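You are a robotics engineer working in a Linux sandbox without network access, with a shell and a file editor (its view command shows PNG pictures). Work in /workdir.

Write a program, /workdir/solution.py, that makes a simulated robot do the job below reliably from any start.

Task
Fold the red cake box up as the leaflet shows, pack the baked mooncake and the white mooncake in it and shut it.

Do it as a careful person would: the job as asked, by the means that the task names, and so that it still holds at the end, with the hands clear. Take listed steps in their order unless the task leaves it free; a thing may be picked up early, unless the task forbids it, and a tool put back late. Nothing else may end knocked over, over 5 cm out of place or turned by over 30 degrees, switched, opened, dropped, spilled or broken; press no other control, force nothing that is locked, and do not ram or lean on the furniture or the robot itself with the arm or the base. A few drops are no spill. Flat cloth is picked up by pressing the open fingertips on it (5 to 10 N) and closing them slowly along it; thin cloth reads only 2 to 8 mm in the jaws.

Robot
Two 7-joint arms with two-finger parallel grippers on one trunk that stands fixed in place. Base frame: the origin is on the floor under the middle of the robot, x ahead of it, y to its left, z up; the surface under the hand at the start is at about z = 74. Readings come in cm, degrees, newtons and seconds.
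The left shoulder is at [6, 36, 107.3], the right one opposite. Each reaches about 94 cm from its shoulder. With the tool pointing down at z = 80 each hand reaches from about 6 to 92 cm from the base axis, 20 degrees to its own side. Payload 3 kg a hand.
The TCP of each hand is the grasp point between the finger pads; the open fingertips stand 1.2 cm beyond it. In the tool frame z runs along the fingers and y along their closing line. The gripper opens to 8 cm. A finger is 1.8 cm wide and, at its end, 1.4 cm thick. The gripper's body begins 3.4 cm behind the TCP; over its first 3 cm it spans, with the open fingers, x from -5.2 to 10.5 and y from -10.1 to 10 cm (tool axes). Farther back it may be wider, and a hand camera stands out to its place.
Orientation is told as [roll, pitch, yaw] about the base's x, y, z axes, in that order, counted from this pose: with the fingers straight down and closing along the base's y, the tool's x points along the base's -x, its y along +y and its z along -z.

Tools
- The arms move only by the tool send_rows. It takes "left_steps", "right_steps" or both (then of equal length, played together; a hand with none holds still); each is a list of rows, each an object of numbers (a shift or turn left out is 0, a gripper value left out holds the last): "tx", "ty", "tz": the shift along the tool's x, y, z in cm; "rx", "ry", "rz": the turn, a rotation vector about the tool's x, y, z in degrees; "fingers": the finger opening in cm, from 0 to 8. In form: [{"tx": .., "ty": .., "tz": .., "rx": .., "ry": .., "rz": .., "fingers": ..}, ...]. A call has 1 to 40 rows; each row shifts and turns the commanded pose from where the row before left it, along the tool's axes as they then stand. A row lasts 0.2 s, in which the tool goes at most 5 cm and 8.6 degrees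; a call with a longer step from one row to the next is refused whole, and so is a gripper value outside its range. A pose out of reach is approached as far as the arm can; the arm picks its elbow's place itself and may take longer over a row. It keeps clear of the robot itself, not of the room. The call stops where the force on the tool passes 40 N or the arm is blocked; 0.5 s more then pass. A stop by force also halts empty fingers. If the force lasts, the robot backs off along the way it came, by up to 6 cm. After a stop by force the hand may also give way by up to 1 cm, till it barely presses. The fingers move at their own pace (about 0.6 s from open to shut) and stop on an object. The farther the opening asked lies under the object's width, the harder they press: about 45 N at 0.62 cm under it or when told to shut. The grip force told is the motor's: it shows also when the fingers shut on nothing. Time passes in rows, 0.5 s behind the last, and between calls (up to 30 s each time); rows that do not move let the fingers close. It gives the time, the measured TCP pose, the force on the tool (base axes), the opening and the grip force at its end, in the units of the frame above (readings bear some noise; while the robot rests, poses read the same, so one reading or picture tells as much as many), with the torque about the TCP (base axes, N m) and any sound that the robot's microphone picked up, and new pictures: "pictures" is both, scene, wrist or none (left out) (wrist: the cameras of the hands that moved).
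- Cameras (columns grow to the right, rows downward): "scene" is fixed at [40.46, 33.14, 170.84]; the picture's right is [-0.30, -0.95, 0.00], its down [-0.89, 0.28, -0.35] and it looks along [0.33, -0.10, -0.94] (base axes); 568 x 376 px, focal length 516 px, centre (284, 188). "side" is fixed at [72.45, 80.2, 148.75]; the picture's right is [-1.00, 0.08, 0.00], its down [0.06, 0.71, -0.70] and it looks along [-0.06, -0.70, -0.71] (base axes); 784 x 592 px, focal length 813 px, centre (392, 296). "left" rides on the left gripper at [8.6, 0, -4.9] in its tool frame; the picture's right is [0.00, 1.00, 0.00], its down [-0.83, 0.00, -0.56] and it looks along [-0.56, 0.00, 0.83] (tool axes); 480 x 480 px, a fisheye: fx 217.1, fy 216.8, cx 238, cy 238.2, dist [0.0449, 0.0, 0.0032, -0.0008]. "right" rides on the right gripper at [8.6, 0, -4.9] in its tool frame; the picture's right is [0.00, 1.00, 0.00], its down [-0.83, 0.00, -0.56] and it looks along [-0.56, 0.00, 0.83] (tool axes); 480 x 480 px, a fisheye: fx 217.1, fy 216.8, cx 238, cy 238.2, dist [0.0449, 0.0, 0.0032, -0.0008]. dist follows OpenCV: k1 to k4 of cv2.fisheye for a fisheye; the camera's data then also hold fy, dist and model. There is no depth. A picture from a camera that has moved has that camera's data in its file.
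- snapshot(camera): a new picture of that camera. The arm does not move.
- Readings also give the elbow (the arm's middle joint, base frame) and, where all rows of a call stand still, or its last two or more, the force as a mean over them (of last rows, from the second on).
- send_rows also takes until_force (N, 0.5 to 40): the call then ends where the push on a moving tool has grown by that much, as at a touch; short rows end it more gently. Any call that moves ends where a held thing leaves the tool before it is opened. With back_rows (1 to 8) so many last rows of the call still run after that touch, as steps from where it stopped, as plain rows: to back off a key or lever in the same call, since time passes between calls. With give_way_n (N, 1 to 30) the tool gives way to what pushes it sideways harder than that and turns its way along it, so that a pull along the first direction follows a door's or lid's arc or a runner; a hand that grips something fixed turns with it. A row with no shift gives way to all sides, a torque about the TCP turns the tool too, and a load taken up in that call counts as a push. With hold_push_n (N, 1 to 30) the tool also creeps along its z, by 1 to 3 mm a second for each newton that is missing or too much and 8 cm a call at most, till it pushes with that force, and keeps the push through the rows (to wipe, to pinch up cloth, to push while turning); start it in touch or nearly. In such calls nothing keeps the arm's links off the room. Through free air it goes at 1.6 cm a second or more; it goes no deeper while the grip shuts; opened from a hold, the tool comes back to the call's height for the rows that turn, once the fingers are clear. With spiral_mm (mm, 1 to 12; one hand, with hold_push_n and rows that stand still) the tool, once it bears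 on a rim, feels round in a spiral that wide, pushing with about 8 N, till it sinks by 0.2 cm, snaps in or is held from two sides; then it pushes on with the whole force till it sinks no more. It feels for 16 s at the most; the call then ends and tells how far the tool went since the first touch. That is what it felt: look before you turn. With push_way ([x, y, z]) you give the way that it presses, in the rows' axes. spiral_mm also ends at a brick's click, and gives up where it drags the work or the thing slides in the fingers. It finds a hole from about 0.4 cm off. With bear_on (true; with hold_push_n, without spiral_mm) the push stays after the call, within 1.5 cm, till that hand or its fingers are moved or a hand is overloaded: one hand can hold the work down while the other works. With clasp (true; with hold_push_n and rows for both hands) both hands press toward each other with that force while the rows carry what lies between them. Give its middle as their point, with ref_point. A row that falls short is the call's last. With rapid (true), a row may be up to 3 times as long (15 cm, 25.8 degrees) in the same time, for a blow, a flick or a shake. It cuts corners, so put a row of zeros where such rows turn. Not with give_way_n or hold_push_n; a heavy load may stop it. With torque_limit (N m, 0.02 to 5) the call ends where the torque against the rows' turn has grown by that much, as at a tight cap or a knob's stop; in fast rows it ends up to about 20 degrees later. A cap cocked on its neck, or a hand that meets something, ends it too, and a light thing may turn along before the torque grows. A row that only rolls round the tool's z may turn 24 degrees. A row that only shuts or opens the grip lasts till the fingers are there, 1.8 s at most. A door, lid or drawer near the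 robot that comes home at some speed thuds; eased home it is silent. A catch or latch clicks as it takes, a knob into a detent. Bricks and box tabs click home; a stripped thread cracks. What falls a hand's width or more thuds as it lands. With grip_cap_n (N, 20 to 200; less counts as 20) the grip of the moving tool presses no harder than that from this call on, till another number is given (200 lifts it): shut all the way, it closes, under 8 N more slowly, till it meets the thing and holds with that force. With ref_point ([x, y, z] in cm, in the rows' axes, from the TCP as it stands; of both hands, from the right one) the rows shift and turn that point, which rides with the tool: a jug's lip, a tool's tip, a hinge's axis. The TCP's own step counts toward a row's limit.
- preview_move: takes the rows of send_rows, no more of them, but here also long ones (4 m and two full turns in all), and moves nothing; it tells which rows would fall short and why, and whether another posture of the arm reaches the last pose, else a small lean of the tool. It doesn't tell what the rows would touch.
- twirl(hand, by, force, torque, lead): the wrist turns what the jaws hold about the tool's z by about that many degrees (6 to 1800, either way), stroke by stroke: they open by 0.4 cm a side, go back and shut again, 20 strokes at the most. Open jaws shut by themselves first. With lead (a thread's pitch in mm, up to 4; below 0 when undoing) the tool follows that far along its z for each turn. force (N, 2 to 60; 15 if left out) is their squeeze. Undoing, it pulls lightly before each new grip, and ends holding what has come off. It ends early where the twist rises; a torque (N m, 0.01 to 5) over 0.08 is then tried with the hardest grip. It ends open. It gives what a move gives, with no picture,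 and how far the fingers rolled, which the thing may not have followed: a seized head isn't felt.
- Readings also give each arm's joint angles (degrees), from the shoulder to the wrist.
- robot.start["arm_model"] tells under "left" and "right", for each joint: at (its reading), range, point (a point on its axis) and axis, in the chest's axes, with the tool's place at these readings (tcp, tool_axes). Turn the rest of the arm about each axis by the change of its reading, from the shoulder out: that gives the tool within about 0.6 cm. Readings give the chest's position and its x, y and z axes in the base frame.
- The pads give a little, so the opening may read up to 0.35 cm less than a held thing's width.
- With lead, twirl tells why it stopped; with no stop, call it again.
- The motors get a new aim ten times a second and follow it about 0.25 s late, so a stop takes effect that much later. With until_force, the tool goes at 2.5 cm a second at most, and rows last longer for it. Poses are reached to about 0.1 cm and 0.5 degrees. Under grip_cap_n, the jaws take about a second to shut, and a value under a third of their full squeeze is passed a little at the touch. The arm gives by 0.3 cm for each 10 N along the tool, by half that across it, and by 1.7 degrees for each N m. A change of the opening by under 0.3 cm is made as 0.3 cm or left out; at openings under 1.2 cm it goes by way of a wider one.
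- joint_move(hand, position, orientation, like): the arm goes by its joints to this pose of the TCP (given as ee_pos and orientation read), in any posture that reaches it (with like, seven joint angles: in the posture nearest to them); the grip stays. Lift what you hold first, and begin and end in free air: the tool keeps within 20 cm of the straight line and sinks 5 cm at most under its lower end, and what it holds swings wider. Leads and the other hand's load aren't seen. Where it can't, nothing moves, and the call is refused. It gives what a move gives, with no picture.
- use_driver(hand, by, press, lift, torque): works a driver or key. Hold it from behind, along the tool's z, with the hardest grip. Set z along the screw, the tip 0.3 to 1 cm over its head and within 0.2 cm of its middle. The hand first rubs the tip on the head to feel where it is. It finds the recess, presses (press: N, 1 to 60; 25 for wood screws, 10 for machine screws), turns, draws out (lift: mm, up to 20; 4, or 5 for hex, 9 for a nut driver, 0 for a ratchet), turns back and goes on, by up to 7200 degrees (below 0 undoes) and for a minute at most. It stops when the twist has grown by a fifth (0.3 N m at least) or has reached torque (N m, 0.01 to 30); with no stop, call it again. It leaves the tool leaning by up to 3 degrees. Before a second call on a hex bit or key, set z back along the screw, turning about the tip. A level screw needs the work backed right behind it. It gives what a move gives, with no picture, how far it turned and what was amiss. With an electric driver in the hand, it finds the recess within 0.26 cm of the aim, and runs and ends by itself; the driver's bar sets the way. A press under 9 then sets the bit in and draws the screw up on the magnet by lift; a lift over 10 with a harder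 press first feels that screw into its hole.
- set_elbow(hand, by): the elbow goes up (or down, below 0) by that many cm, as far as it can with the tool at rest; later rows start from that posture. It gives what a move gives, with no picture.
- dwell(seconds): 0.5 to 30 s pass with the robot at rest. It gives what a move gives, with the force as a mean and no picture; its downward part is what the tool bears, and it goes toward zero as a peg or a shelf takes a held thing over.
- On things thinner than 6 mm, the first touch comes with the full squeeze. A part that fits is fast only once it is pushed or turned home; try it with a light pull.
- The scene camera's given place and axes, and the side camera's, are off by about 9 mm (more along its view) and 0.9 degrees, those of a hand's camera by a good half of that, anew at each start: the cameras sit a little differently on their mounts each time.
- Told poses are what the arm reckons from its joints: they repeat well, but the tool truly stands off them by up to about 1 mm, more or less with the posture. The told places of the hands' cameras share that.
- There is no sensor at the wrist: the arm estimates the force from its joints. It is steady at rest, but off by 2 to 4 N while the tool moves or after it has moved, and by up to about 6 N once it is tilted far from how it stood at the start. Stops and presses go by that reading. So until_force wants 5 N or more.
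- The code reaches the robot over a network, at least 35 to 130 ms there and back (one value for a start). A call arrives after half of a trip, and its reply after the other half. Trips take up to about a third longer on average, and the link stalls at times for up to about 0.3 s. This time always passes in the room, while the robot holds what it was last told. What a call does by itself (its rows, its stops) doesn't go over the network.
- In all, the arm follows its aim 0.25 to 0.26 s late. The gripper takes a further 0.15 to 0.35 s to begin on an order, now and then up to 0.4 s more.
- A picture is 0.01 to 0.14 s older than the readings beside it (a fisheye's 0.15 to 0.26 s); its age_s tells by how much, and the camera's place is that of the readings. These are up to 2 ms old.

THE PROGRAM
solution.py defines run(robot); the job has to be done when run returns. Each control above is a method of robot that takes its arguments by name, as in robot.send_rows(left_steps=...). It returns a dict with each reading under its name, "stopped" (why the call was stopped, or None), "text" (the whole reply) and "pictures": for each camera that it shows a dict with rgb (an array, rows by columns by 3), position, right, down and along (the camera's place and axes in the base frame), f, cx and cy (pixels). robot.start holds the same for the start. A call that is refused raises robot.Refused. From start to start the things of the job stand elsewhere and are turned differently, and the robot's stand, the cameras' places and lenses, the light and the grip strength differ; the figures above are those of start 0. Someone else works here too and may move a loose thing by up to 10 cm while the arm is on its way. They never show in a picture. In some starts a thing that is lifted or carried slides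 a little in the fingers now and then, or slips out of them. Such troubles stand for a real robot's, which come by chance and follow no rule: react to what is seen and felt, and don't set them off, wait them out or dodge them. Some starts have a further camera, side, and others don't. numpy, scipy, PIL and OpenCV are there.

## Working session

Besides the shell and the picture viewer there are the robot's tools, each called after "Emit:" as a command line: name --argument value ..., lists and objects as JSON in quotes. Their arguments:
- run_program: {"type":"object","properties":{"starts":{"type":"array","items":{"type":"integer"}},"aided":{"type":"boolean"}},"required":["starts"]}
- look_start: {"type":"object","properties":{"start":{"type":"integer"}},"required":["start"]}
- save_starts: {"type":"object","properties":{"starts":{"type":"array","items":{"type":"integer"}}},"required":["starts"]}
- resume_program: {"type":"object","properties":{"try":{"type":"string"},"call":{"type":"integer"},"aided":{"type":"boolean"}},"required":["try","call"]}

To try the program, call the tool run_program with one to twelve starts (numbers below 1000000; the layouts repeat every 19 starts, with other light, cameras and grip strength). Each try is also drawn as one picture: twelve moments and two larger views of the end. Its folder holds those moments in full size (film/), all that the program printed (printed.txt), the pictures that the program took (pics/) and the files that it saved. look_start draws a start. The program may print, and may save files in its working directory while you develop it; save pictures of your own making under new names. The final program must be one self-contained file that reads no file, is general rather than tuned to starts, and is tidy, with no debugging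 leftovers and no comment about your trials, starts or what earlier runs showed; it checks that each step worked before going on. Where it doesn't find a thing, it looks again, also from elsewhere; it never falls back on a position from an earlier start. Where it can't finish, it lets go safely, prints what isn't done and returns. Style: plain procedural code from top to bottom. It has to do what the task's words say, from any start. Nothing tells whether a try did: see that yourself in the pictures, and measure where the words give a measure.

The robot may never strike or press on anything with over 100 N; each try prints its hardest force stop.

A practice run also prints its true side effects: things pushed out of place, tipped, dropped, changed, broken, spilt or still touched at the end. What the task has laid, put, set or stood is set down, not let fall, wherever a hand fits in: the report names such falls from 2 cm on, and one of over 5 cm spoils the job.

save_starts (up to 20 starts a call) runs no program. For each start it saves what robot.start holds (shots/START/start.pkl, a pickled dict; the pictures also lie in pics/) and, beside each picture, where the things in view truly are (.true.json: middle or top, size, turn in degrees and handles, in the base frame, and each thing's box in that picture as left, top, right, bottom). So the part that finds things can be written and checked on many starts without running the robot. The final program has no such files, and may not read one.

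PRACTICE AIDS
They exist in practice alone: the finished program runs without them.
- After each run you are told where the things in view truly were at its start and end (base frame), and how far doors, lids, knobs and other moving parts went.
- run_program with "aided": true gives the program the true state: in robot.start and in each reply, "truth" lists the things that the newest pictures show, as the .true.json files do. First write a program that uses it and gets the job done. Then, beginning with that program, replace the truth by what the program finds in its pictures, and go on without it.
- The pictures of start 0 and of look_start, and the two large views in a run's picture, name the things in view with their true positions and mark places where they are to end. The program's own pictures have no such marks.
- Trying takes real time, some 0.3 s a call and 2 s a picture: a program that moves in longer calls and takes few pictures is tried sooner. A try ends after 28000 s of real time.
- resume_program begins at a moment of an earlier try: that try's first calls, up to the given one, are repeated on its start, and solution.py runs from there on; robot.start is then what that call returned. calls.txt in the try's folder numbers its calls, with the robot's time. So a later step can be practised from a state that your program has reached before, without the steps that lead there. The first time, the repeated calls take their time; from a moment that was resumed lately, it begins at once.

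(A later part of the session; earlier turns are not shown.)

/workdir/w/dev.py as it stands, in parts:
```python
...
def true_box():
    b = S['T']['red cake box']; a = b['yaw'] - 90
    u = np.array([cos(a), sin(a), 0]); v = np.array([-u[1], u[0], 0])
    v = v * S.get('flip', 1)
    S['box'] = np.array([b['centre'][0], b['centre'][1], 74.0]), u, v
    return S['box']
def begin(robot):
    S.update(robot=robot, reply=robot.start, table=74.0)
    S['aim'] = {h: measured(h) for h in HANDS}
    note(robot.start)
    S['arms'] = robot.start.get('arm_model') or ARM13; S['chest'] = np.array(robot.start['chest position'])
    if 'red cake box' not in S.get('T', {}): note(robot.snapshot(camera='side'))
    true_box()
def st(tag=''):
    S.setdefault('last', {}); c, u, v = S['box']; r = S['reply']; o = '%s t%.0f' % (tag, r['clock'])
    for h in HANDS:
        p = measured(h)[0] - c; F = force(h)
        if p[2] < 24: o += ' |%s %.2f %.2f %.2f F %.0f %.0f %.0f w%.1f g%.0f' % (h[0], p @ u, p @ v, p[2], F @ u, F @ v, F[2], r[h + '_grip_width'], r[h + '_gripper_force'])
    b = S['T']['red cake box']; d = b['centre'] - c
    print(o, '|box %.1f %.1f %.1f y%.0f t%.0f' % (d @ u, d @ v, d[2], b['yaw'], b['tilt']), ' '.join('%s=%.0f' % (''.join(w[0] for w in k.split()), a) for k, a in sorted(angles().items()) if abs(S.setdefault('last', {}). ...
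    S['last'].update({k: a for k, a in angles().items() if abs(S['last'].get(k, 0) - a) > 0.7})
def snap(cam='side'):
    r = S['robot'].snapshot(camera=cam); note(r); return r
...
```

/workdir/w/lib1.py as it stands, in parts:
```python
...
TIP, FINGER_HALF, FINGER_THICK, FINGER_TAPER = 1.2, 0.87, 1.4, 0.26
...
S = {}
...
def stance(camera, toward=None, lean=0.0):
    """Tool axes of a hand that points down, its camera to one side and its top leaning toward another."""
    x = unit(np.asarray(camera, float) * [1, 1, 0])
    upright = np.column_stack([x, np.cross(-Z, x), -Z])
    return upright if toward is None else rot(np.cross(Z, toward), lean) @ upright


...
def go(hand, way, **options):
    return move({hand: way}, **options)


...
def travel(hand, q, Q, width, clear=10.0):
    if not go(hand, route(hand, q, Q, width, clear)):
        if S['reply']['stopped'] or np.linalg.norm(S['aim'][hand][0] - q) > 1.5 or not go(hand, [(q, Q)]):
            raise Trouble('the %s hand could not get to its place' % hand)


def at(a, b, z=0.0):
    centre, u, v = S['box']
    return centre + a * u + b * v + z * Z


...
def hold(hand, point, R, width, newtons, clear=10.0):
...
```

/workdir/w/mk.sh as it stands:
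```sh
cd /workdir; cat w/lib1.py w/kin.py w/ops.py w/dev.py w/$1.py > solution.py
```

```bash
cd /workdir
ls runs/028_start13 runs/028_start13/pics; tail -30 runs/028_start13/printed.txt; python - <<'E'
import json,glob
f=sorted(glob.glob('shots/13/pics/*.true.json')); print(f)
print(open(f[0]).read()[:6000])
E
```

```text
runs/028_start13:
calls.txt
film
film.png
pics
printed.txt
solution.py

runs/028_start13/pics:
237_side.json
237_side.png
248_side.json
248_side.png
252_side.json
252_side.png
255_side.json
255_side.png
262_side.json
262_side.png
hold lid t308 |l -42.45 3.16 13.09 F -1 -1 -1 w5.0 g0 |r -14.31 0.01 1.73 F 0 -6 25 w7.0 g1 |box 0.0 0.0 0.2 y0 t0 fw=90 iw=98 lbe=76 lfe=90 llw=98 ls=91 rbe=80 rlw=91 rs=89 wt=81 
under t311 |l -28.32 0.02 -1.09 F -5 -1 -1 w5.0 g0 |r -14.30 0.03 1.72 F 1 -7 24 w7.0 g1 |box 0.0 0.0 0.2 y0 t0  
F 20 t312 |l -28.54 -0.06 1.17 F -1 1 -4 w5.0 g0 |r -14.30 0.04 1.72 F 0 -7 24 w7.0 g1 |box 0.0 0.0 0.2 y0 t0 lf=21 
F 45 t313 |l -27.70 0.04 2.91 F -7 -2 0 w5.0 g0 |r -14.22 0.07 1.71 F 1 -5 24 w7.0 g1 |box 0.0 0.0 0.2 y0 t0 lf=43 
F 70 t315 |l -26.08 -0.02 3.56 F -3 -1 0 w5.0 g0 |r -14.21 0.08 1.71 F 2 -6 24 w7.0 g1 |box 0.0 0.0 0.2 y0 t0 lf=70 
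F 90 t316 |l -25.14 0.04 3.79 F -2 -1 -2 w5.0 g0 |r -14.21 0.08 1.71 F 2 -6 23 w7.0 g0 |box 0.0 0.0 0.2 y0 t0 lf=89 
F 135 t318 |l -23.20 -0.01 2.89 F -2 -1 -0 w5.0 g0 |r -14.21 0.08 1.71 F 2 -6 24 w7.0 g1 |box 0.0 0.0 0.2 y0 t0 lf=134 
F 155 t319 |l -22.62 0.09 2.68 F -6 -2 -0 w5.0 g0 |r -14.21 0.08 1.71 F 2 -6 24 w7.0 g1 |box 0.0 0.0 0.2 y0 t0 lf=148 
F 178 t320 |l -21.69 0.05 2.10 F -2 -2 2 w5.0 g0 |r -14.21 0.08 1.71 F 2 -6 24 w7.0 g1 |box 0.0 0.0 0.2 y0 t0 lf=171 
F 80 t323 |l -25.45 0.02 3.56 F 1 0 -2 w5.0 g0 |r -14.21 0.08 1.71 F 2 -6 24 w7.0 g1 |box 0.0 0.0 0.2 y0 t0 lf=88 
up t324 |l -28.52 -0.03 11.47 F 0 -1 -1 w5.0 g0 |r -11.29 -0.08 8.77 F 1 -0 -1 w7.0 g0 |box 0.1 -0.0 0.2 y0 t0  
grip t335 |l -50.54 -0.04 15.48 F 1 -0 -1 w5.0 g0 |r -0.12 8.64 3.38 F -1 -2 1 w0.3 g41 |box -0.1 -0.1 0.2 y0 t0 rs=90 
slid t338 |l -33.88 2.84 15.46 F 1 -0 -1 w5.0 g0 |r -0.20 8.62 3.41 F -1 -1 0 w0.3 g41 |box -0.1 0.0 0.2 y0 t0  
hold wall t348 |l -33.57 2.92 15.48 F 1 -0 -1 w5.0 g0 |r 6.28 -0.01 6.70 F -1 -4 18 w8.0 g0 |box 0.0 0.0 0.2 y0 t0 bw=-1 
under t351 |l -24.11 -0.02 -1.27 F -1 0 -2 w8.0 g0 |r 6.28 -0.01 6.69 F -1 -4 18 w8.0 g0 |box 0.0 0.0 0.2 y0 t0  
L 30 t353 |l -22.17 -0.07 7.21 F -3 -1 -2 w8.0 g0 |r 6.40 0.01 6.69 F 1 -3 18 w8.0 g0 |box 0.0 0.1 0.4 y0 t2 bw=14 fw=90 iw=97 ls=89 l=14 wt=82 
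L 60 t355 |l -16.35 -0.05 12.29 F -2 -1 -2 w8.0 g0 |r 6.60 0.07 6.68 F 4 -3 18 w8.0 g0 |box 0.0 0.1 0.7 y0 t5 bw=16 iw=96 lbe=77 l=47 wt=83 
L 90 t357 |l -9.79 -0.01 13.76 F -1 -1 -2 w8.0 g0 |r 6.37 0.07 6.68 F -1 -2 19 w8.0 g0 |box 0.0 0.1 0.3 y0 t1 bw=15 fw=90 l=89 
L 110 t359 |l -5.64 0.07 13.57 F -3 2 0 w8.0 g0 |r 6.51 0.07 6.69 F 3 -2 18 w8.0 g0 |box 0.0 0.1 0.6 y0 t4 bw=35 fw=90 lbe=134 llw=103 l=86 rlw=102 
L 135 t362 |l -2.38 -0.04 11.58 F -1 -0 -0 w8.0 g0 |r 6.40 0.09 6.65 F -0 -1 18 w8.0 g0 |box 0.0 0.1 0.3 y0 t1 bw=51 fw=90 lbe=149 llw=117 l=91 rlw=110 
holder off t363 |l -2.36 0.00 11.59 F 0 -1 -1 w8.0 g0 |r 12.32 -0.01 9.02 F -1 -0 -1 w8.0 g0 |box 2.6 0.1 0.1 y0 t0 bw=36 lbe=138 l=96 rbe=148 
L 150 t364 |l -0.90 0.01 10.21 F -2 1 1 w8.0 g0 |r 12.28 -0.00 9.00 F -1 -0 -0 w8.0 g0 |box 2.8 0.1 0.1 y0 t0 bw=33 lbe=151 l=109 rbe=158 
L 160 t366 |l -0.17 0.03 8.95 F 1 -1 1 w8.0 g0 |r 12.28 0.01 9.00 F -1 1 -1 w8.0 g0 |box 2.8 0.1 0.1 y0 t0 bw=31 lbe=160 l=119 rbe=165 rlw=109 
L 165 t367 |l 0.25 -0.00 8.47 F -1 -2 2 w8.0 g0 |r 12.28 -0.00 9.00 F -1 0 -1 w8.0 g0 |box 2.9 0.1 0.1 y0 t0 bw=32 lbe=164 llw=115 l=121 rbe=170 rlw=105 
L 170 t368 |l 0.45 0.04 7.93 F -1 -1 2 w8.0 g0 |r 12.28 -0.00 9.00 F -0 1 -1 w8.0 g0 |box 2.9 0.1 0.1 y0 t0 lbe=169 llw=109 l=125 rbe=172 rlw=104 
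L 175 t370 |l 0.71 0.03 7.45 F 0 -1 3 w8.0 g0 |r 12.28 -0.00 9.01 F -1 1 -1 w8.0 g0 |box 2.9 0.1 0.1 y0 t0 lbe=172 llw=106 l=127 rlw=106 
L 181 t371 |l 0.89 0.09 7.31 F -3 -3 14 w8.0 g0 |r 12.27 -0.02 9.02 F -1 1 -1 w8.0 g0 |box 2.9 0.2 0.1 y0 t0 bw=34 llw=108 ls=89 rlw=108 
press t372 |l 0.94 0.08 7.22 F -5 -6 18 w8.0 g0 |r 12.27 -0.02 9.03 F -1 1 -1 w8.0 g0 |box 2.9 0.2 0.1 y0 t0 llw=109 rlw=109 
off t374 |l -5.16 0.04 14.18 F 0 0 -2 w8.0 g0 |r 12.28 0.01 9.00 F -2 0 -2 w8.0 g0 |box 4.1 0.1 0.1 y0 t0 bw=24 lbe=101 llw=98 l=82 rbe=102 rlw=92 
off t376 |l -17.22 0.01 22.22 F -0 -1 -1 w8.0 g0 |r 12.29 0.02 9.04 F -1 -1 -0 w8.0 g0 |box 4.1 0.1 0.1 y0 t0 l=76 rs=89 
['shots/13/pics/000_left.true.json', 'shots/13/pics/000_right.true.json', 'shots/13/pics/000_scene.true.json', 'shots/13/pics/000_side.true.json']
{"time_s": 0.0, "things": [{"name": "red cake box", "centre": [49.4, -31.2, 74.1], "size": [17.3, 13.3, 0.3], "yaw": 94.0, "tilt": 0, "foot_top_z": [74.0, 74.3], "box": [64, 171, 156, 241]}, {"name": "baked mooncake", "centre": [90.2, -31.5, 76.1], "size": [5.4, 5.4, 2.6], "yaw": 7.0, "tilt": 0, "foot_top_z": [74.8, 77.4], "box": [150, 325, 161, 340]}, {"name": "red cake box inside", "top": [49.2, -31.2, 74.3], "size": [14.6, 9.6], "yaw": 94.0}, {"name": "white mooncake", "centre": [81.4, -29.5, 76.1], "size": [5.4, 5.4, 2.6], "yaw": 7.0, "tilt": 0, "foot_top_z": [74.8, 77.4], "box": [142, 306, 161, 325]}, {"name": "red cake box back wall", "centre": [40.3, -31.8, 74.1], "moves": "turns", "axis": [-0.07, 1.0, 0.0], "pivot": [42.7, -31.7, 74.1], "now": -0.0, "shut_open": [90.0, 0.0], "box": [56, 145, 138, 188]}, {"name": "red cake box lid", "centre": [31.8, -32.4, 74.1], "moves": "turns", "axis": [-0.07, 1.0, 0.0], "pivot": [37.9, -32.0, 74.1], "now": -0.0, "shut_open":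 [90.0, 0.0], "box": [29, 71, 141, 172]}, {"name": "red cake box left lid wing", "centre": [32.2, -42.4, 74.1], "handles": [[31.2, -43.9, 74.1]], "moves": "turns", "axis": [-1.0, -0.07, 0.0], "pivot": [32.4, -40.6, 74.1], "now": 0.0, "shut_open": [90.0, 0.0], "box": [24, 100, 72, 170]}, {"name": "red cake box left back ear", "centre": [41.2, -42.8, 74.1], "handles": [[39.1, -42.0, 74.1]], "moves": "turns", "axis": [-0.07, 1.0, 0.0], "pivot": [43.9, -42.7, 74.1], "now": 0.0, "shut_open": [90.0, 0.0], "box": [44, 162, 69, 193]}, {"name": "red cake box lid flap", "centre": [23.7, -33.0, 74.1], "handles": [[22.5, -33.1, 74.1]], "moves": "turns", "axis": [-0.07, 1.0, 0.0], "pivot": [25.7, -32.9, 74.1], "now": 0.0, "shut_open": [90.0, 0.0], "box": [37, 54, 118, 109]}, {"name": "red cake box right lid wing", "centre": [30.8, -22.5, 74.1], "handles": [[29.6, -21.2, 74.1]], "moves": "turns", "axis": [1.0, 0.07, 0.0], "pivot": [31.2, -24.3, 74.1], "now": 0.0, "shut_open": [90.0, 0.0], "box": [100, 75, 150, 148]}, {"name": "red cake box left side", "centre": [50.2, -42.2, 74.1], "moves": "turns", "axis": [-1.0, -0.07, 0.0], "pivot": [50.0, -39.8, 74.1], "now": 0.0, "shut_open": [90.0, 0.0], "box": [50, 185, 90, 240]}, {"name": "red cake box right back ear", "centre": [39.6, -20.8, 74.1], "handles": [[37.6, -21.4, 74.1]], "moves": "turns", "axis": [-0.07, 1.0, 0.0], "pivot": [42.3, -20.5, 74.1], "now": 0.0, "shut_open": [90.0, 0.0], "box": [127, 140, 162, 176]}, {"name": "red cake box right side", "centre": [48.6, -20.1, 74.1], "moves": "turns", "axis": [1.0, 0.07, 0.0], "pivot": [48.7, -22.5, 74.1], "now": 0.0, "shut_open": [90.0, 0.0], "box": [134, 170, 177, 235]}, {"name": "red cake box front wall", "centre": [58.4, -30.5, 74.1], "moves": "turns", "axis": [0.07, -1.0, 0.0], "pivot":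 [56.0, -30.7, 74.1], "now": -0.0, "shut_open": [90.0, 0.0], "box": [89, 236, 161, 258]}, {"name": "red cake box left front ear", "centre": [59.4, -41.5, 74.1], "handles": [[61.6, -40.4, 74.1]], "moves": "turns", "axis": [0.07, -1.0, 0.0], "pivot": [56.5, -41.8, 74.1], "now": -0.0, "shut_open": [90.0, 0.0], "box": [75, 239, 97, 260]}, {"name": "red cake box wall top", "centre": [61.2, -30.3, 74.1], "moves": "turns", "axis": [0.07, -1.0, 0.0], "pivot": [60.8, -30.3, 74.1], "now": -0.0, "shut_open": [90.0, 0.0], "box": [98, 252, 160, 261]}]}
```

View /workdir/w/leaf.png

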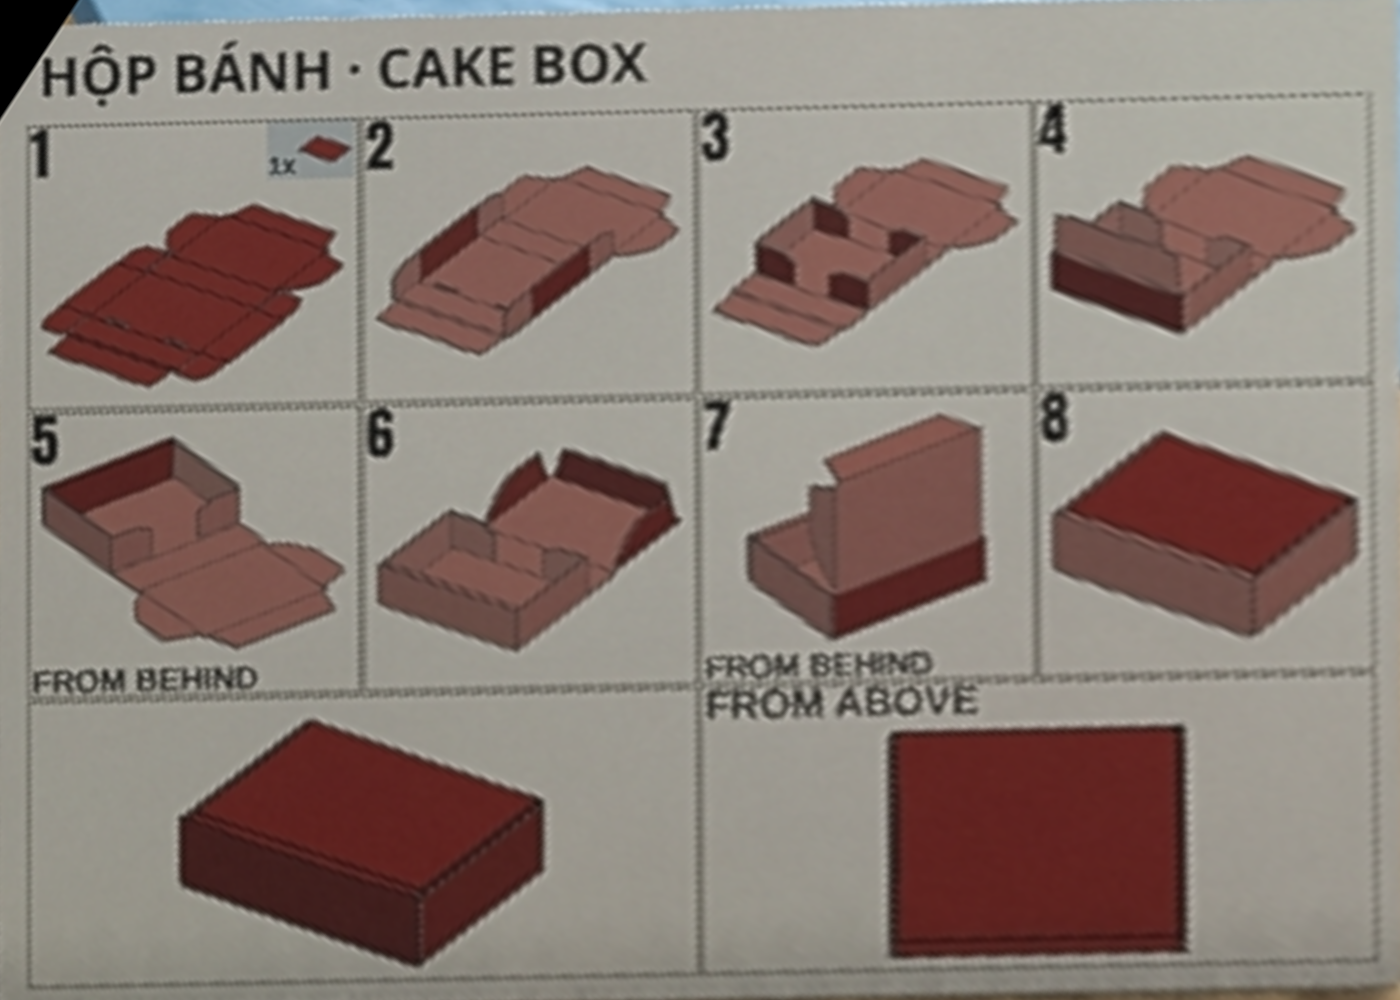

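View /workdir/w/all.png

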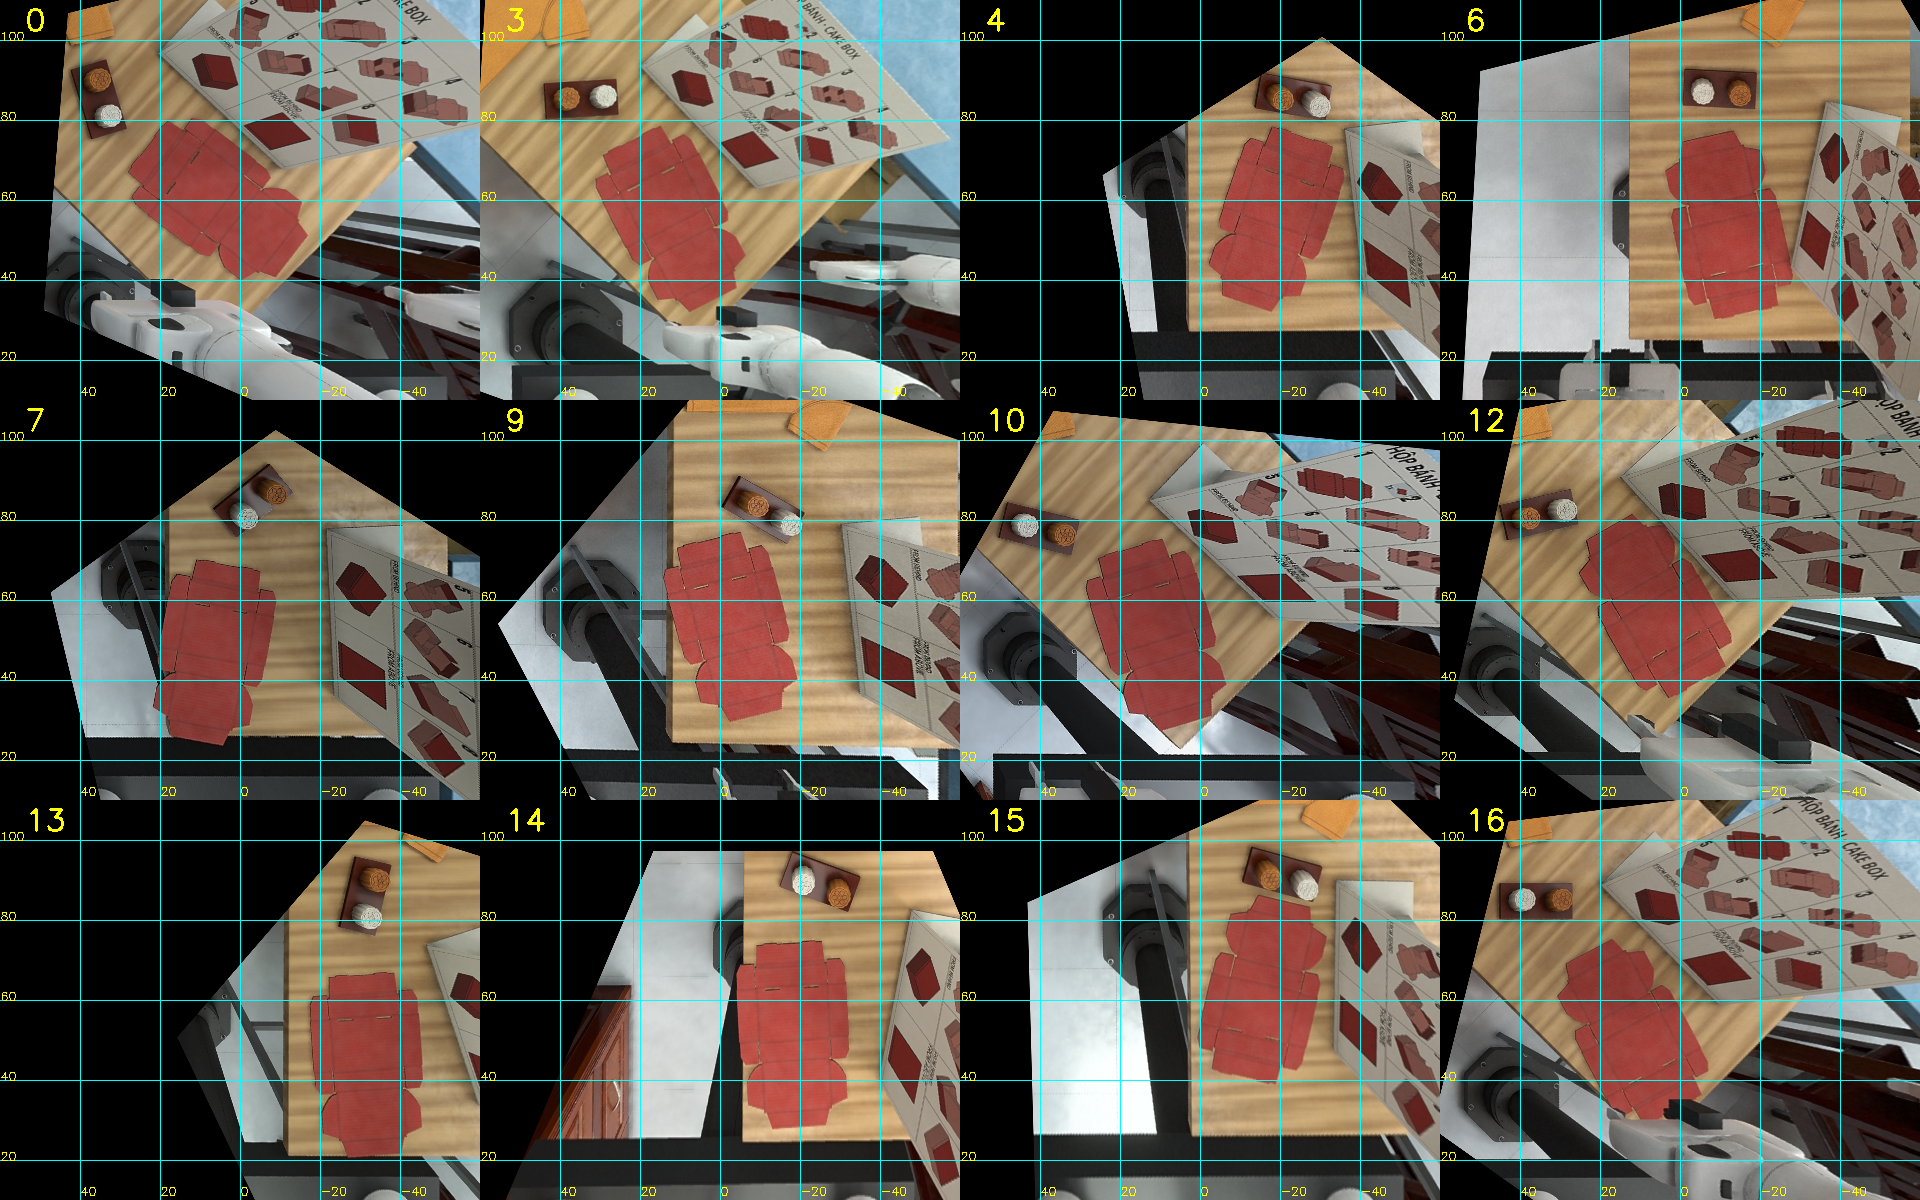

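```bash
cd /workdir; cat > w/f12.py <<'E'

def nudge(a, z, lean, across=0.0):
    c, u, v = S['box']
    R = stance(-u, -u, lean)
    return at(a, across, z) - TIP * R[:, 2] + FINGER_HALF * R[:, 0], R

def run(robot):
    begin(robot); c, u, v = true_box()
    hold('right', at(6.4, 0, 4.8), stance(u, u, 42), 8, 25, 10); st('hold wall')
    p, R = nudge(-22.4, -1.6, 50)
    travel('left', p - 3 * u, R, 8); go('left', [(p, R)], step=0.6); st('under')
    for k in [(-22.2, 1, 50), (-21, 5, 50), (-18.5, 9, 50), (-15, 12, 50), (-11.5, 13, 50), (-10.7, 10, 50), (-11, 7, 50), (-11.2, 4.5, 50), (-10.3, 4.8, 50), (-9.3, 5.2, 48), (-8.5, 5.0, 45), (-7.7, 4.3, 40), (-7.0, 4.0, 40), (-6.6, 4.0, 40), (-6.2, 4.0, 40)]:
        ok = go('left', [nudge(*k)], step=0.7); st(str(k))
        if k[0] in (-11.2, -6.6): snap()
        if not ok: return
    for k in [(-8, 4.0, 40), (-11, 3, 45), (-14, 3, 50), (-24, 5, 50)]:
        ok = go('left', [nudge(*k)], step=1); st(str(k))
    snap()
E
sh w/mk.sh f12
```

```text
(no output)
```

Emit:
resume_program --try "028_start13" --call 188 --aided true

```text
start 13: the program ran to its end; ended at 378 s after 26 calls; force stops 0; side effects: none; picture: runs/029_start13/film.png
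truly, at the start (base frame, cm): red cake box middle [49.4, -31.2, 74.1], turned 94.0 degrees; baked mooncake middle [90.2, -31.5, 76.1], turned 7.0 degrees; red cake box inside top [49.2, -31.2, 74.3], turned 94.0 degrees; white mooncake middle [81.4, -29.5, 76.1], turned 7.0 degrees; red cake box back wall middle [40.3, -31.8, 74.1], turned to -0.0 degrees (shut 90.0, open 0.0); red cake box lid middle [31.8, -32.4, 74.1], turned to -0.0 degrees (shut 90.0, open 0.0); red cake box left lid wing middle [32.2, -42.4, 74.1], turned to 0.0 degrees (shut 90.0, open 0.0); red cake box left back ear middle [41.2, -42.8, 74.1], turned to 0.0 degrees (shut 90.0, open 0.0); red cake box lid flap middle [23.7, -33.0, 74.1], turned to 0.0 degrees (shut 90.0, open 0.0); red cake box right lid wing middle [30.8, -22.5, 74.1], turned to 0.0 degrees (shut 90.0, open 0.0); red cake box left side middle [50.2, -42.2, 74.1], turned to 0.0 degrees (shut 90.0, open 0.0); red cake box right back ear middle [39.6, -20.8, 74.1], turned to 0.0 degrees (shut 90.0, open 0.0); red cake box right side middle [48.6, -20.1, 74.1], turned to 0.0 degrees (shut 90.0, open 0.0); red cake box front wall middle [58.4, -30.5, 74.1], turned to -0.0 degrees (shut 90.0, open 0.0); red cake box left front ear middle [59.4, -41.5, 74.1], turned to -0.0 degrees (shut 90.0, open 0.0); red cake box wall top middle [61.2, -30.3, 74.1], turned to -0.0 degrees (shut 90.0, open 0.0)
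truly, at the end (base frame, cm): red cake box middle [49.1, -28.4, 74.1], turned 0.0 degrees; baked mooncake middle [90.2, -31.5, 76.1], turned 7.0 degrees; red cake box inside top [49.1, -28.2, 74.3], turned 0.0 degrees; white mooncake middle [81.4, -29.5, 76.1], turned 7.0 degrees; red cake box left back ear middle [43.0, -21.4, 76.6], turned to 77.0 degrees (shut 90.0, open 0.0); red cake box right back ear middle [55.1, -21.6, 76.6], turned to 80.4 degrees (shut 90.0, open 0.0); red cake box back wall middle [49.1, -19.3, 74.4], turned to 7.0 degrees (shut 90.0, open 0.0); red cake box wall top middle [49.1, -34.7, 79.0], turned to 81.2 degrees (shut 90.0, open 0.0); red cake box inner wall middle [49.1, -34.3, 76.7], turned to 97.9 degrees (shut 90.0, open 0.0); red cake box left side middle [40.4, -28.3, 76.6], turned to 88.8 degrees (shut 90.0, open 0.0); red cake box right side middle [57.8, -28.4, 76.6], turned to 88.7 degrees (shut 90.0, open 0.0); red cake box front wall middle [49.1, -35.0, 76.6], turned to 89.5 degrees (shut 90.0, open 0.0); red cake box right front ear middle [54.8, -34.7, 76.6], turned to 89.6 degrees (shut 90.0, open 0.0); red cake box lid middle [49.1, -12.4, 78.9], turned to 35.4 degrees (shut 90.0, open 0.0); red cake box left lid wing middle [41.2, -13.3, 80.4], turned to 98.3 degrees (shut 90.0, open 0.0); red cake box right lid wing middle [57.3, -13.4, 80.4], turned to 91.3 degrees (shut 90.0, open 0.0)
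truly, parts that move: red cake box back wall turns from 90 (shut) to 0 (open) degrees: -0 at the start, -0.9 to 24.9 on the way, 7 at the end; red cake box lid turns from 90 (shut) to 0 (open) degrees: -0 at the start, -0.1 to 73.7 on the way, 35.4 at the end; red cake box left lid wing turns from 90 (shut) to 0 (open) degrees: 0 at the start, 0 to 98.4 on the way, 98.3 at the end; red cake box left back ear turns from 90 (shut) to 0 (open) degrees: 0 at the start, 0 to 80.3 on the way, 77 at the end; red cake box lid flap turns from 90 (shut) to 0 (open) degrees: 0 at the start, -0.6 to 171.2 on the way, 87.2 at the end; red cake box right lid wing turns from 90 (shut) to 0 (open) degrees: 0 at the start, 0 to 91.3 on the way, 91.3 at the end; red cake box left side turns from 90 (shut) to 0 (open) degrees: 0 at the start, 0 to 90.6 on the way, 88.8 at the end; red cake box right back ear turns from 90 (shut) to 0 (open) degrees: 0 at the start, 0 to 80.9 on the way, 80.4 at the end
 y0 t0 llw=98 
(-22.2, 1, 50) t353 |l -23.82 0.03 1.11 F -0 0 -2 w8.0 g0 |r 6.64 0.10 6.65 F -0 -5 25 w8.0 g0 |box 0.1 0.1 0.3 y0 t1 bw=4 l=3 
(-21, 5, 50) t354 |l -22.61 0.04 5.15 F -0 1 -1 w8.0 g0 |r 6.78 0.13 6.65 F 3 -4 25 w8.0 g0 |box 0.1 0.1 0.6 y0 t4 bw=10 fw=90 l=9 
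(-18.5, 9, 50) t356 |l -20.03 0.03 9.11 F -1 -0 -3 w8.0 g0 |r 6.91 0.15 6.64 F 6 -5 25 w8.0 g0 |box 0.1 0.1 0.7 y0 t5 bw=16 ls=89 l=18 
(-15, 12, 50) t358 |l -16.51 -0.03 12.11 F -1 -2 -2 w8.0 g0 |r 6.94 0.17 6.64 F 5 -4 24 w8.0 g0 |box 0.0 0.2 0.9 y0 t6 bw=17 lbe=78 l=43 
(-11.5, 13, 50) t360 |l -13.04 0.04 13.13 F -2 -0 -2 w8.0 g0 |r 6.76 0.20 6.63 F 1 -2 25 w8.0 g0 |box 0.0 0.2 0.6 y0 t4 l=67 
(-10.7, 10, 50) t362 |l -12.22 -0.02 10.11 F -1 -0 -0 w8.0 g0 |r 6.72 0.21 6.63 F 1 -3 25 w8.0 g0 |box 0.0 0.2 0.6 y0 t4 l=74 
(-11, 7, 50) t363 |l -12.62 -0.03 7.07 F -1 1 -2 w8.0 g0 |r 6.72 0.20 6.65 F 0 -2 25 w8.0 g0 |box 0.0 0.2 0.5 y0 t3  
(-11.2, 4.5, 50) t364 |l -12.87 0.05 4.60 F -4 -1 -1 w8.0 g0 |r 6.78 0.21 6.64 F 2 -2 24 w8.0 g0 |box 0.0 0.2 0.6 y0 t4 l=68 
(-10.3, 4.8, 50) t366 |l -12.41 0.14 4.81 F -10 0 -1 w8.0 g0 |r 7.17 0.22 6.60 F 12 -4 22 w8.0 g0 |box 0.0 0.2 1.3 y0 t10 l=50 
(-9.3, 5.2, 48) t366 |l -12.04 0.31 5.34 F -26 -4 3 w8.0 g0 |r 7.42 0.28 6.60 F 17 -2 21 w8.0 g0 |box 0.2 0.3 1.4 y0 t11 bw=20 lbe=78 
(-8.5, 5.0, 45) t367 |l -11.61 0.44 5.14 F -32 -1 2 w8.0 g0 |r 7.73 0.39 6.60 F 22 0 20 w8.0 g0 |box 0.6 0.4 1.3 y0 t10 bw=22 lbe=79 lfe=90 l=52 rbe=81 rs=89 
(-7.7, 4.3, 40) t368 |l -10.97 0.52 4.47 F -38 -1 -1 w8.0 g0 |r 7.93 0.43 6.70 F 27 -0 22 w8.0 g0 |box 1.3 0.5 0.9 y0 t6 bw=25 lbe=80 l=58 
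(-7.0, 4.0, 40) t370 |l -8.46 0.07 4.31 F 1 -1 -3 w8.0 g0 |r 6.51 0.05 5.80 F 1 -1 -1 w8.0 g0 |box 9.4 0.2 0.6 y0 t4 bw=12 fw=90 lbe=77 l=44 
(-6.6, 4.0, 40) t370 |l -8.11 0.10 4.36 F -0 0 -2 w8.0 g0 |r 6.53 0.06 5.84 F -0 -1 -1 w8.0 g0 |box 9.5 0.2 0.5 y0 t3 l=47 
(-6.2, 4.0, 40) t371 |l -7.67 0.02 4.31 F -0 0 -2 w8.0 g0 |r 6.53 0.05 5.84 F 0 -1 -1 w8.0 g0 |box 9.6 0.2 0.4 y0 t2 bw=12 l=49 
(-8, 4.0, 40) t372 |l -9.47 0.06 4.31 F -0 0 -3 w8.0 g0 |r 6.52 0.05 5.83 F 0 -1 -1 w8.0 g0 |box 9.6 0.2 0.2 y0 t1 bw=12 l=44 
(-11, 3, 45) t373 |l -12.54 0.12 3.21 F -0 -1 -2 w8.0 g0 |r 6.51 0.06 5.83 F -0 -1 -0 w8.0 g0 |box 9.7 0.2 0.1 y0 t0 bw=7 lfe=90 l=35 
(-14, 3, 50) t375 |l -15.51 0.06 3.08 F 1 0 -1 w8.0 g0 |r 6.53 0.05 5.83 F -0 -2 -0 w8.0 g0 |box 9.7 0.2 0.1 y0 t0  
(-24, 5, 50) t378 |l -25.57 0.03 5.06 F 2 -0 -1 w8.0 g0 |r 6.52 0.06 5.83 F -0 -2 -0 w8.0 g0 |box 9.7 0.2 0.1 y0 t0
```

```bash
cd /workdir
cut -c1-230 runs/016_start13/printed.txt; cut -c1-230 runs/013_start13/printed.txt
```

```text
hold t73 |l -0.27 11.53 13.82 F -1 -1 -0 w6.0 |r 0.10 -9.27 3.26 F -4 -1 10 w0.3 |box -0.1 0.0 0.2 y95 t0 lbe=-9 lfe=-9 llw=20 ls=76 rbe=-13 rfe=-13 rs=88 
30 t77 |l 11.47 8.11 3.05 F 1 1 -1 w0.0 |r 0.15 -9.31 3.22 F -1 -1 10 w0.3 |box 0.0 0.0 0.2 y95 t0 lbe=-9 lfe=-9 llw=20 ls=77 rbe=-13 rfe=28 rs=88 
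90 t79 |l 8.37 5.49 4.09 F 1 -0 -2 w0.0 |r 0.15 -9.31 3.22 F -1 -1 10 w0.3 |box -0.0 -0.1 0.2 y96 t0 lbe=-9 lfe=-9 llw=20 ls=77 rbe=-13 rfe=82 rs=91 
160 t81 |l 3.81 6.74 4.14 F -1 -0 0 w0.0 |r 0.09 -9.24 3.19 F -4 1 9 w0.3 |box -0.1 0.0 0.2 y95 t0 fw=1 lbe=-9 lfe=-9 llw=20 ls=76 rbe=-13 rfe=158 rs=78 
rest t84 |l 9.64 6.21 7.61 F -0 1 -0 w0.0 |r 0.13 -9.26 3.18 F -2 -0 8 w0.3 |box 0.0 0.0 0.2 y95 t0 fw=1 lbe=-9 lfe=-9 llw=20 ls=76 rbe=-13 rfe=86 rs=77 
30 t88 |l -11.40 8.13 2.99 F -1 1 -1 w0.0 |r 0.16 -9.26 3.15 F -2 -0 10 w0.3 |box 0.0 0.0 0.2 y95 t0 fw=1 lbe=-9 lfe=-9 llw=20 ls=77 rbe=27 rfe=86 rs=85 
90 t90 |l -8.31 5.50 4.04 F -1 -0 -1 w0.0 |r 0.17 -9.25 3.15 F -0 -1 11 w0.3 |box 0.1 -0.0 0.1 y95 t0 fw=1 lbe=-9 lfe=-9 llw=20 ls=76 rbe=81 rfe=86 rs=92 
160 t92 |l -3.65 6.70 4.18 F -1 0 -0 w0.0 |r 0.17 -9.25 3.15 F 0 -1 11 w0.3 |box 0.1 -0.0 0.1 y95 t0 fw=1 lbe=-9 lfe=-9 llw=20 ls=76 rbe=157 rfe=86 rs=77 
rest t94 |l -9.66 6.14 7.69 F -1 -0 -2 w0.0 |r 0.17 -9.26 3.14 F -0 -2 10 w0.3 |box 0.0 0.0 0.1 y95 t0 fw=1 lbe=-9 lfe=-9 llw=20 ls=77 rbe=80 rfe=86 rs=76 
free t97 |l -9.61 6.12 7.67 F -0 -0 -2 w0.0 |r 0.19 -10.24 7.42 F 0 -0 -1 w3.6 |box 0.1 -0.0 0.2 y95 t0 fw=1 lbe=-9 lfe=-9 llw=20 ls=77 rbe=80 rfe=86 rs=76 
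hold t105 |l 0.19 9.13 3.29 F -1 1 6 w0.3 |r 0.06 -10.23 7.54 F -0 1 0 w3.6 |box 0.2 -0.3 0.2 y95 t0 fw=1 lbe=-9 lfe=-9 llw=20 ls=77 rbe=80 rfe=86 rs=77 
30 t110 |l 0.20 9.13 3.28 F 1 -1 5 w0.3 |r 11.53 -8.09 3.03 F -0 -1 -1 w0.0 |box 0.2 -0.3 0.2 y95 t0 lbe=-9 lfe=30 llw=20 ls=86 rbe=80 rfe=86 rs=77 
90 t112 |l 0.16 9.14 3.28 F -1 1 7 w0.3 |r 8.40 -5.55 4.03 F 1 1 -0 w0.0 |box -0.0 -0.3 0.2 y95 t0 lbe=-9 lfe=85 llw=20 ls=90 rbe=80 rfe=86 rs=77 
160 t114 |l 0.13 9.09 3.26 F -1 0 8 w0.3 |r 3.76 -6.65 4.17 F -1 0 0 w0.0 |box -0.0 -0.3 0.1 y95 t0 lbe=-9 lfe=153 llw=20 ls=73 rbe=80 rfe=86 rs=77 
rest t116 |l 0.17 9.10 3.26 F -0 -1 4 w0.3 |r 9.72 -6.16 7.62 F 0 -1 -0 w0.0 |box 0.1 -0.3 0.2 y95 t0 lbe=-9 lfe=78 llw=20 ls=72 rbe=80 rfe=86 rs=77 
30 t120 |l 0.17 9.15 3.26 F -1 -1 5 w0.3 |r -11.43 -8.06 2.96 F -1 -0 -0 w0.0 |box 0.1 -0.3 0.2 y95 t0 lbe=29 lfe=78 llw=20 ls=86 rbe=80 rfe=86 rs=77 
90 t122 |l 0.18 9.14 3.25 F -1 -1 6 w0.3 |r -8.40 -5.43 4.04 F -1 -0 -0 w0.0 |box 0.2 -0.3 0.2 y95 t0 lbe=81 lfe=78 llw=20 ls=88 rbe=80 rfe=86 rs=77 
160 t124 |l 0.18 9.14 3.25 F -1 0 6 w0.3 |r -3.73 -6.65 4.17 F -2 1 -1 w0.0 |box 0.2 -0.3 0.1 y95 t0 lbe=151 lfe=78 llw=20 ls=74 rbe=80 rfe=86 rs=77 
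rest t127 |l 0.13 9.14 3.24 F -1 1 6 w0.3 |r -9.63 -6.09 7.64 F 1 -0 -0 w0.0 |box 0.1 -0.3 0.2 y95 t0 lbe=77 lfe=78 llw=20 ls=72 rbe=80 rfe=86 rs=77 
free t129 |l 0.19 10.06 7.63 F 0 -1 -0 w3.6 |r -9.61 -6.11 7.63 F 1 -0 -0 w0.0 |box 0.1 -0.3 0.2 y95 t0 lbe=77 lfe=78 llw=20 ls=72 rbe=80 rfe=86 rs=77 
up t130 |l 0.20 10.13 13.60 F -0 -1 -2 w3.6 |r -9.70 -6.15 13.72 F -0 1 0 w0.0 |box 0.1 -0.3 0.2 y95 t0 lbe=77 lfe=78 llw=20 ls=72 rbe=80 rfe=86 rs=77 
hold t10 |r -1.96 -0.35 1.79 F -3 -0 11 w8.0 |box 0.0 0.0 0.1 y94 t0  
drag 10.2 t14 |r -1.26 9.84 1.79 F -2 -3 10 w8.0 |box 0.6 7.0 0.1 y95 t0  
holdB t18 |r -14.71 -9.76 1.68 F -4 2 21 w8.0 |box 0.0 0.0 0.2 y95 t0  
under t22 |l -3.43 14.30 -1.78 F -3 11 1 w3.0 |r -14.71 -9.76 1.68 F -3 2 21 w8.0 |box 0.0 0.0 0.2 y95 t0  
R 20 t25 |l -3.39 12.85 6.50 F 2 5 -1 w3.0 |r -14.66 -9.83 1.70 F -3 0 21 w8.0 |box 0.0 -0.6 2.7 y94 t17 llw=15 ls=17 rs=9 
R 45 t27 |l -3.50 7.57 14.68 F 0 2 -1 w3.0 |r -14.64 -9.85 1.72 F -3 -1 23 w8.0 |box 0.1 -2.5 6.1 y94 t43 bw=-1 llw=40 ls=43 l=1 rs=8 
R 64 t29 |l -3.54 1.82 18.85 F -0 2 -1 w3.0 |r -14.64 -9.85 1.73 F -3 -0 25 w8.0 |box 0.1 -5.0 7.9 y94 t63 bw=-2 llw=59 ls=63 l=2 rbe=1 rs=6 
  ! left stopped in row 19 (left hand): the force on the tool passed its limit at 43 N (the readings are from after the stop); the commanded pose is now the measured one [ 0.03 -0.02  1.79] [ 1.44 -1.2  -0.07] stopped in row 19 (l
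back t34 |l -3.47 13.81 0.80 F -1 2 1 w3.1 |r -14.62 -9.92 1.70 F -0 -2 5 w8.0 |box 0.1 -0.7 3.1 y94 t20 llw=20 ls=20 l=-1 rbe=1 rs=1 stopped in row 19 (left hand): the force on the tool passed its limit at 43 N (the readings are 
  ! right None [ 0.1  -0.13  0.54] [-0.2  0.4  0. ] 
released t36 |l -3.49 13.82 0.82 F -1 4 2 w3.0 |r -14.62 -10.91 5.12 F -1 1 -1 w8.0 |box 0.1 -0.3 0.7 y95 t3 lbe=-1 llw=20 ls=21 rbe=1 rs=1 
hold floor t40 |l -3.54 14.15 0.82 F 1 2 -2 w3.0 |r 0.07 -4.75 1.63 F -4 1 14 w8.0 |box -0.0 -0.3 0.2 y95 t1 lbe=-1 llw=20 ls=22 rbe=1 rs=9 
A 45 t44 |l 0.04 12.99 2.77 F -0 7 -1 w6.0 |r 0.04 -5.08 1.60 F -4 -8 14 w8.0 |box 0.0 -0.8 0.1 y94 t0 lbe=-1 llw=20 ls=22 rbe=1 rs=33 
A 90 t46 |l -0.02 10.15 4.09 F 0 4 -0 w6.0 |r 0.05 -5.05 1.60 F -3 -6 14 w8.0 |box 0.0 -0.8 0.1 y94 t0 lbe=-1 llw=20 ls=22 rbe=1 rs=74 
A 135 t48 |l 0.10 7.84 3.52 F 0 4 2 w6.0 |r 0.05 -5.04 1.60 F -4 -7 14 w8.0 |box 0.0 -0.8 0.1 y94 t0 lbe=-1 llw=20 ls=22 rbe=1 rs=122 
A 165 t50 |l 0.12 6.98 2.80 F -5 12 15 w6.1 |r 0.05 -5.04 1.60 F -2 -7 13 w8.0 |box 0.0 -0.8 0.1 y94 t0 lbe=-1 llw=20 ls=22 rbe=-19 rfe=-19 rs=144 
at B t52 |l 0.17 6.74 2.69 F -2 4 12 w6.0 |r 0.02 -15.57 1.77 F -1 -0 0 w6.0 |box 0.0 -1.0 0.1 y94 t0 lbe=-1 llw=20 ls=22 rbe=-23 rfe=-23 rs=146 
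B 45 t54 |l 0.20 6.83 2.67 F -1 5 11 w6.0 |r 0.03 -13.14 3.02 F -3 -9 6 w6.0 |box 0.1 -0.9 0.1 y95 t0 lbe=-1 llw=20 ls=52 rbe=-25 rfe=-24 rs=147 
B 90 t56 |l 0.20 6.82 2.65 F -1 5 12 w6.0 |r 0.00 -10.08 4.25 F -0 -3 -0 w6.0 |box 0.1 -0.9 0.1 y95 t0 lbe=-1 llw=20 ls=102 rbe=-26 rfe=-26 rs=147 
B 135 t59 |l 0.19 6.81 2.64 F -1 4 11 w6.0 |r 0.05 -7.99 3.55 F 1 -9 3 w6.0 |box 0.1 -0.9 0.1 y95 t0 lbe=-3 lfe=-3 llw=20 ls=138 rbe=-28 rfe=-27 rs=148 
B 165 t61 |l 0.20 6.84 2.63 F -0 5 10 w6.0 |r 0.10 -7.55 3.06 F -6 -18 27 w6.0 |box 0.1 -0.8 0.1 y95 t0 lbe=-21 lfe=-21 llw=20 ls=147 rbe=-28 rfe=-28 rs=148 
open t64 |l -0.02 11.48 3.81 F -0 0 0 w6.0 |r -0.03 -11.52 3.72 F 0 1 -0 w6.0 |box 0.1 -0.1 0.2 y95 t0 lbe=-9 lfe=-9 llw=20 ls=81 rbe=-13 rfe=-13 rs=88 
up t65 |l -0.12 11.48 13.78 F 0 -0 -2 w6.0 |r -0.02 -11.50 13.73 F -1 1 -1 w6.0 |box 0.1 -0.1 0.2 y95 t0 lbe=-9 lfe=-9 llw=20 ls=81 rbe=-13 rfe=-13 rs=88 
```

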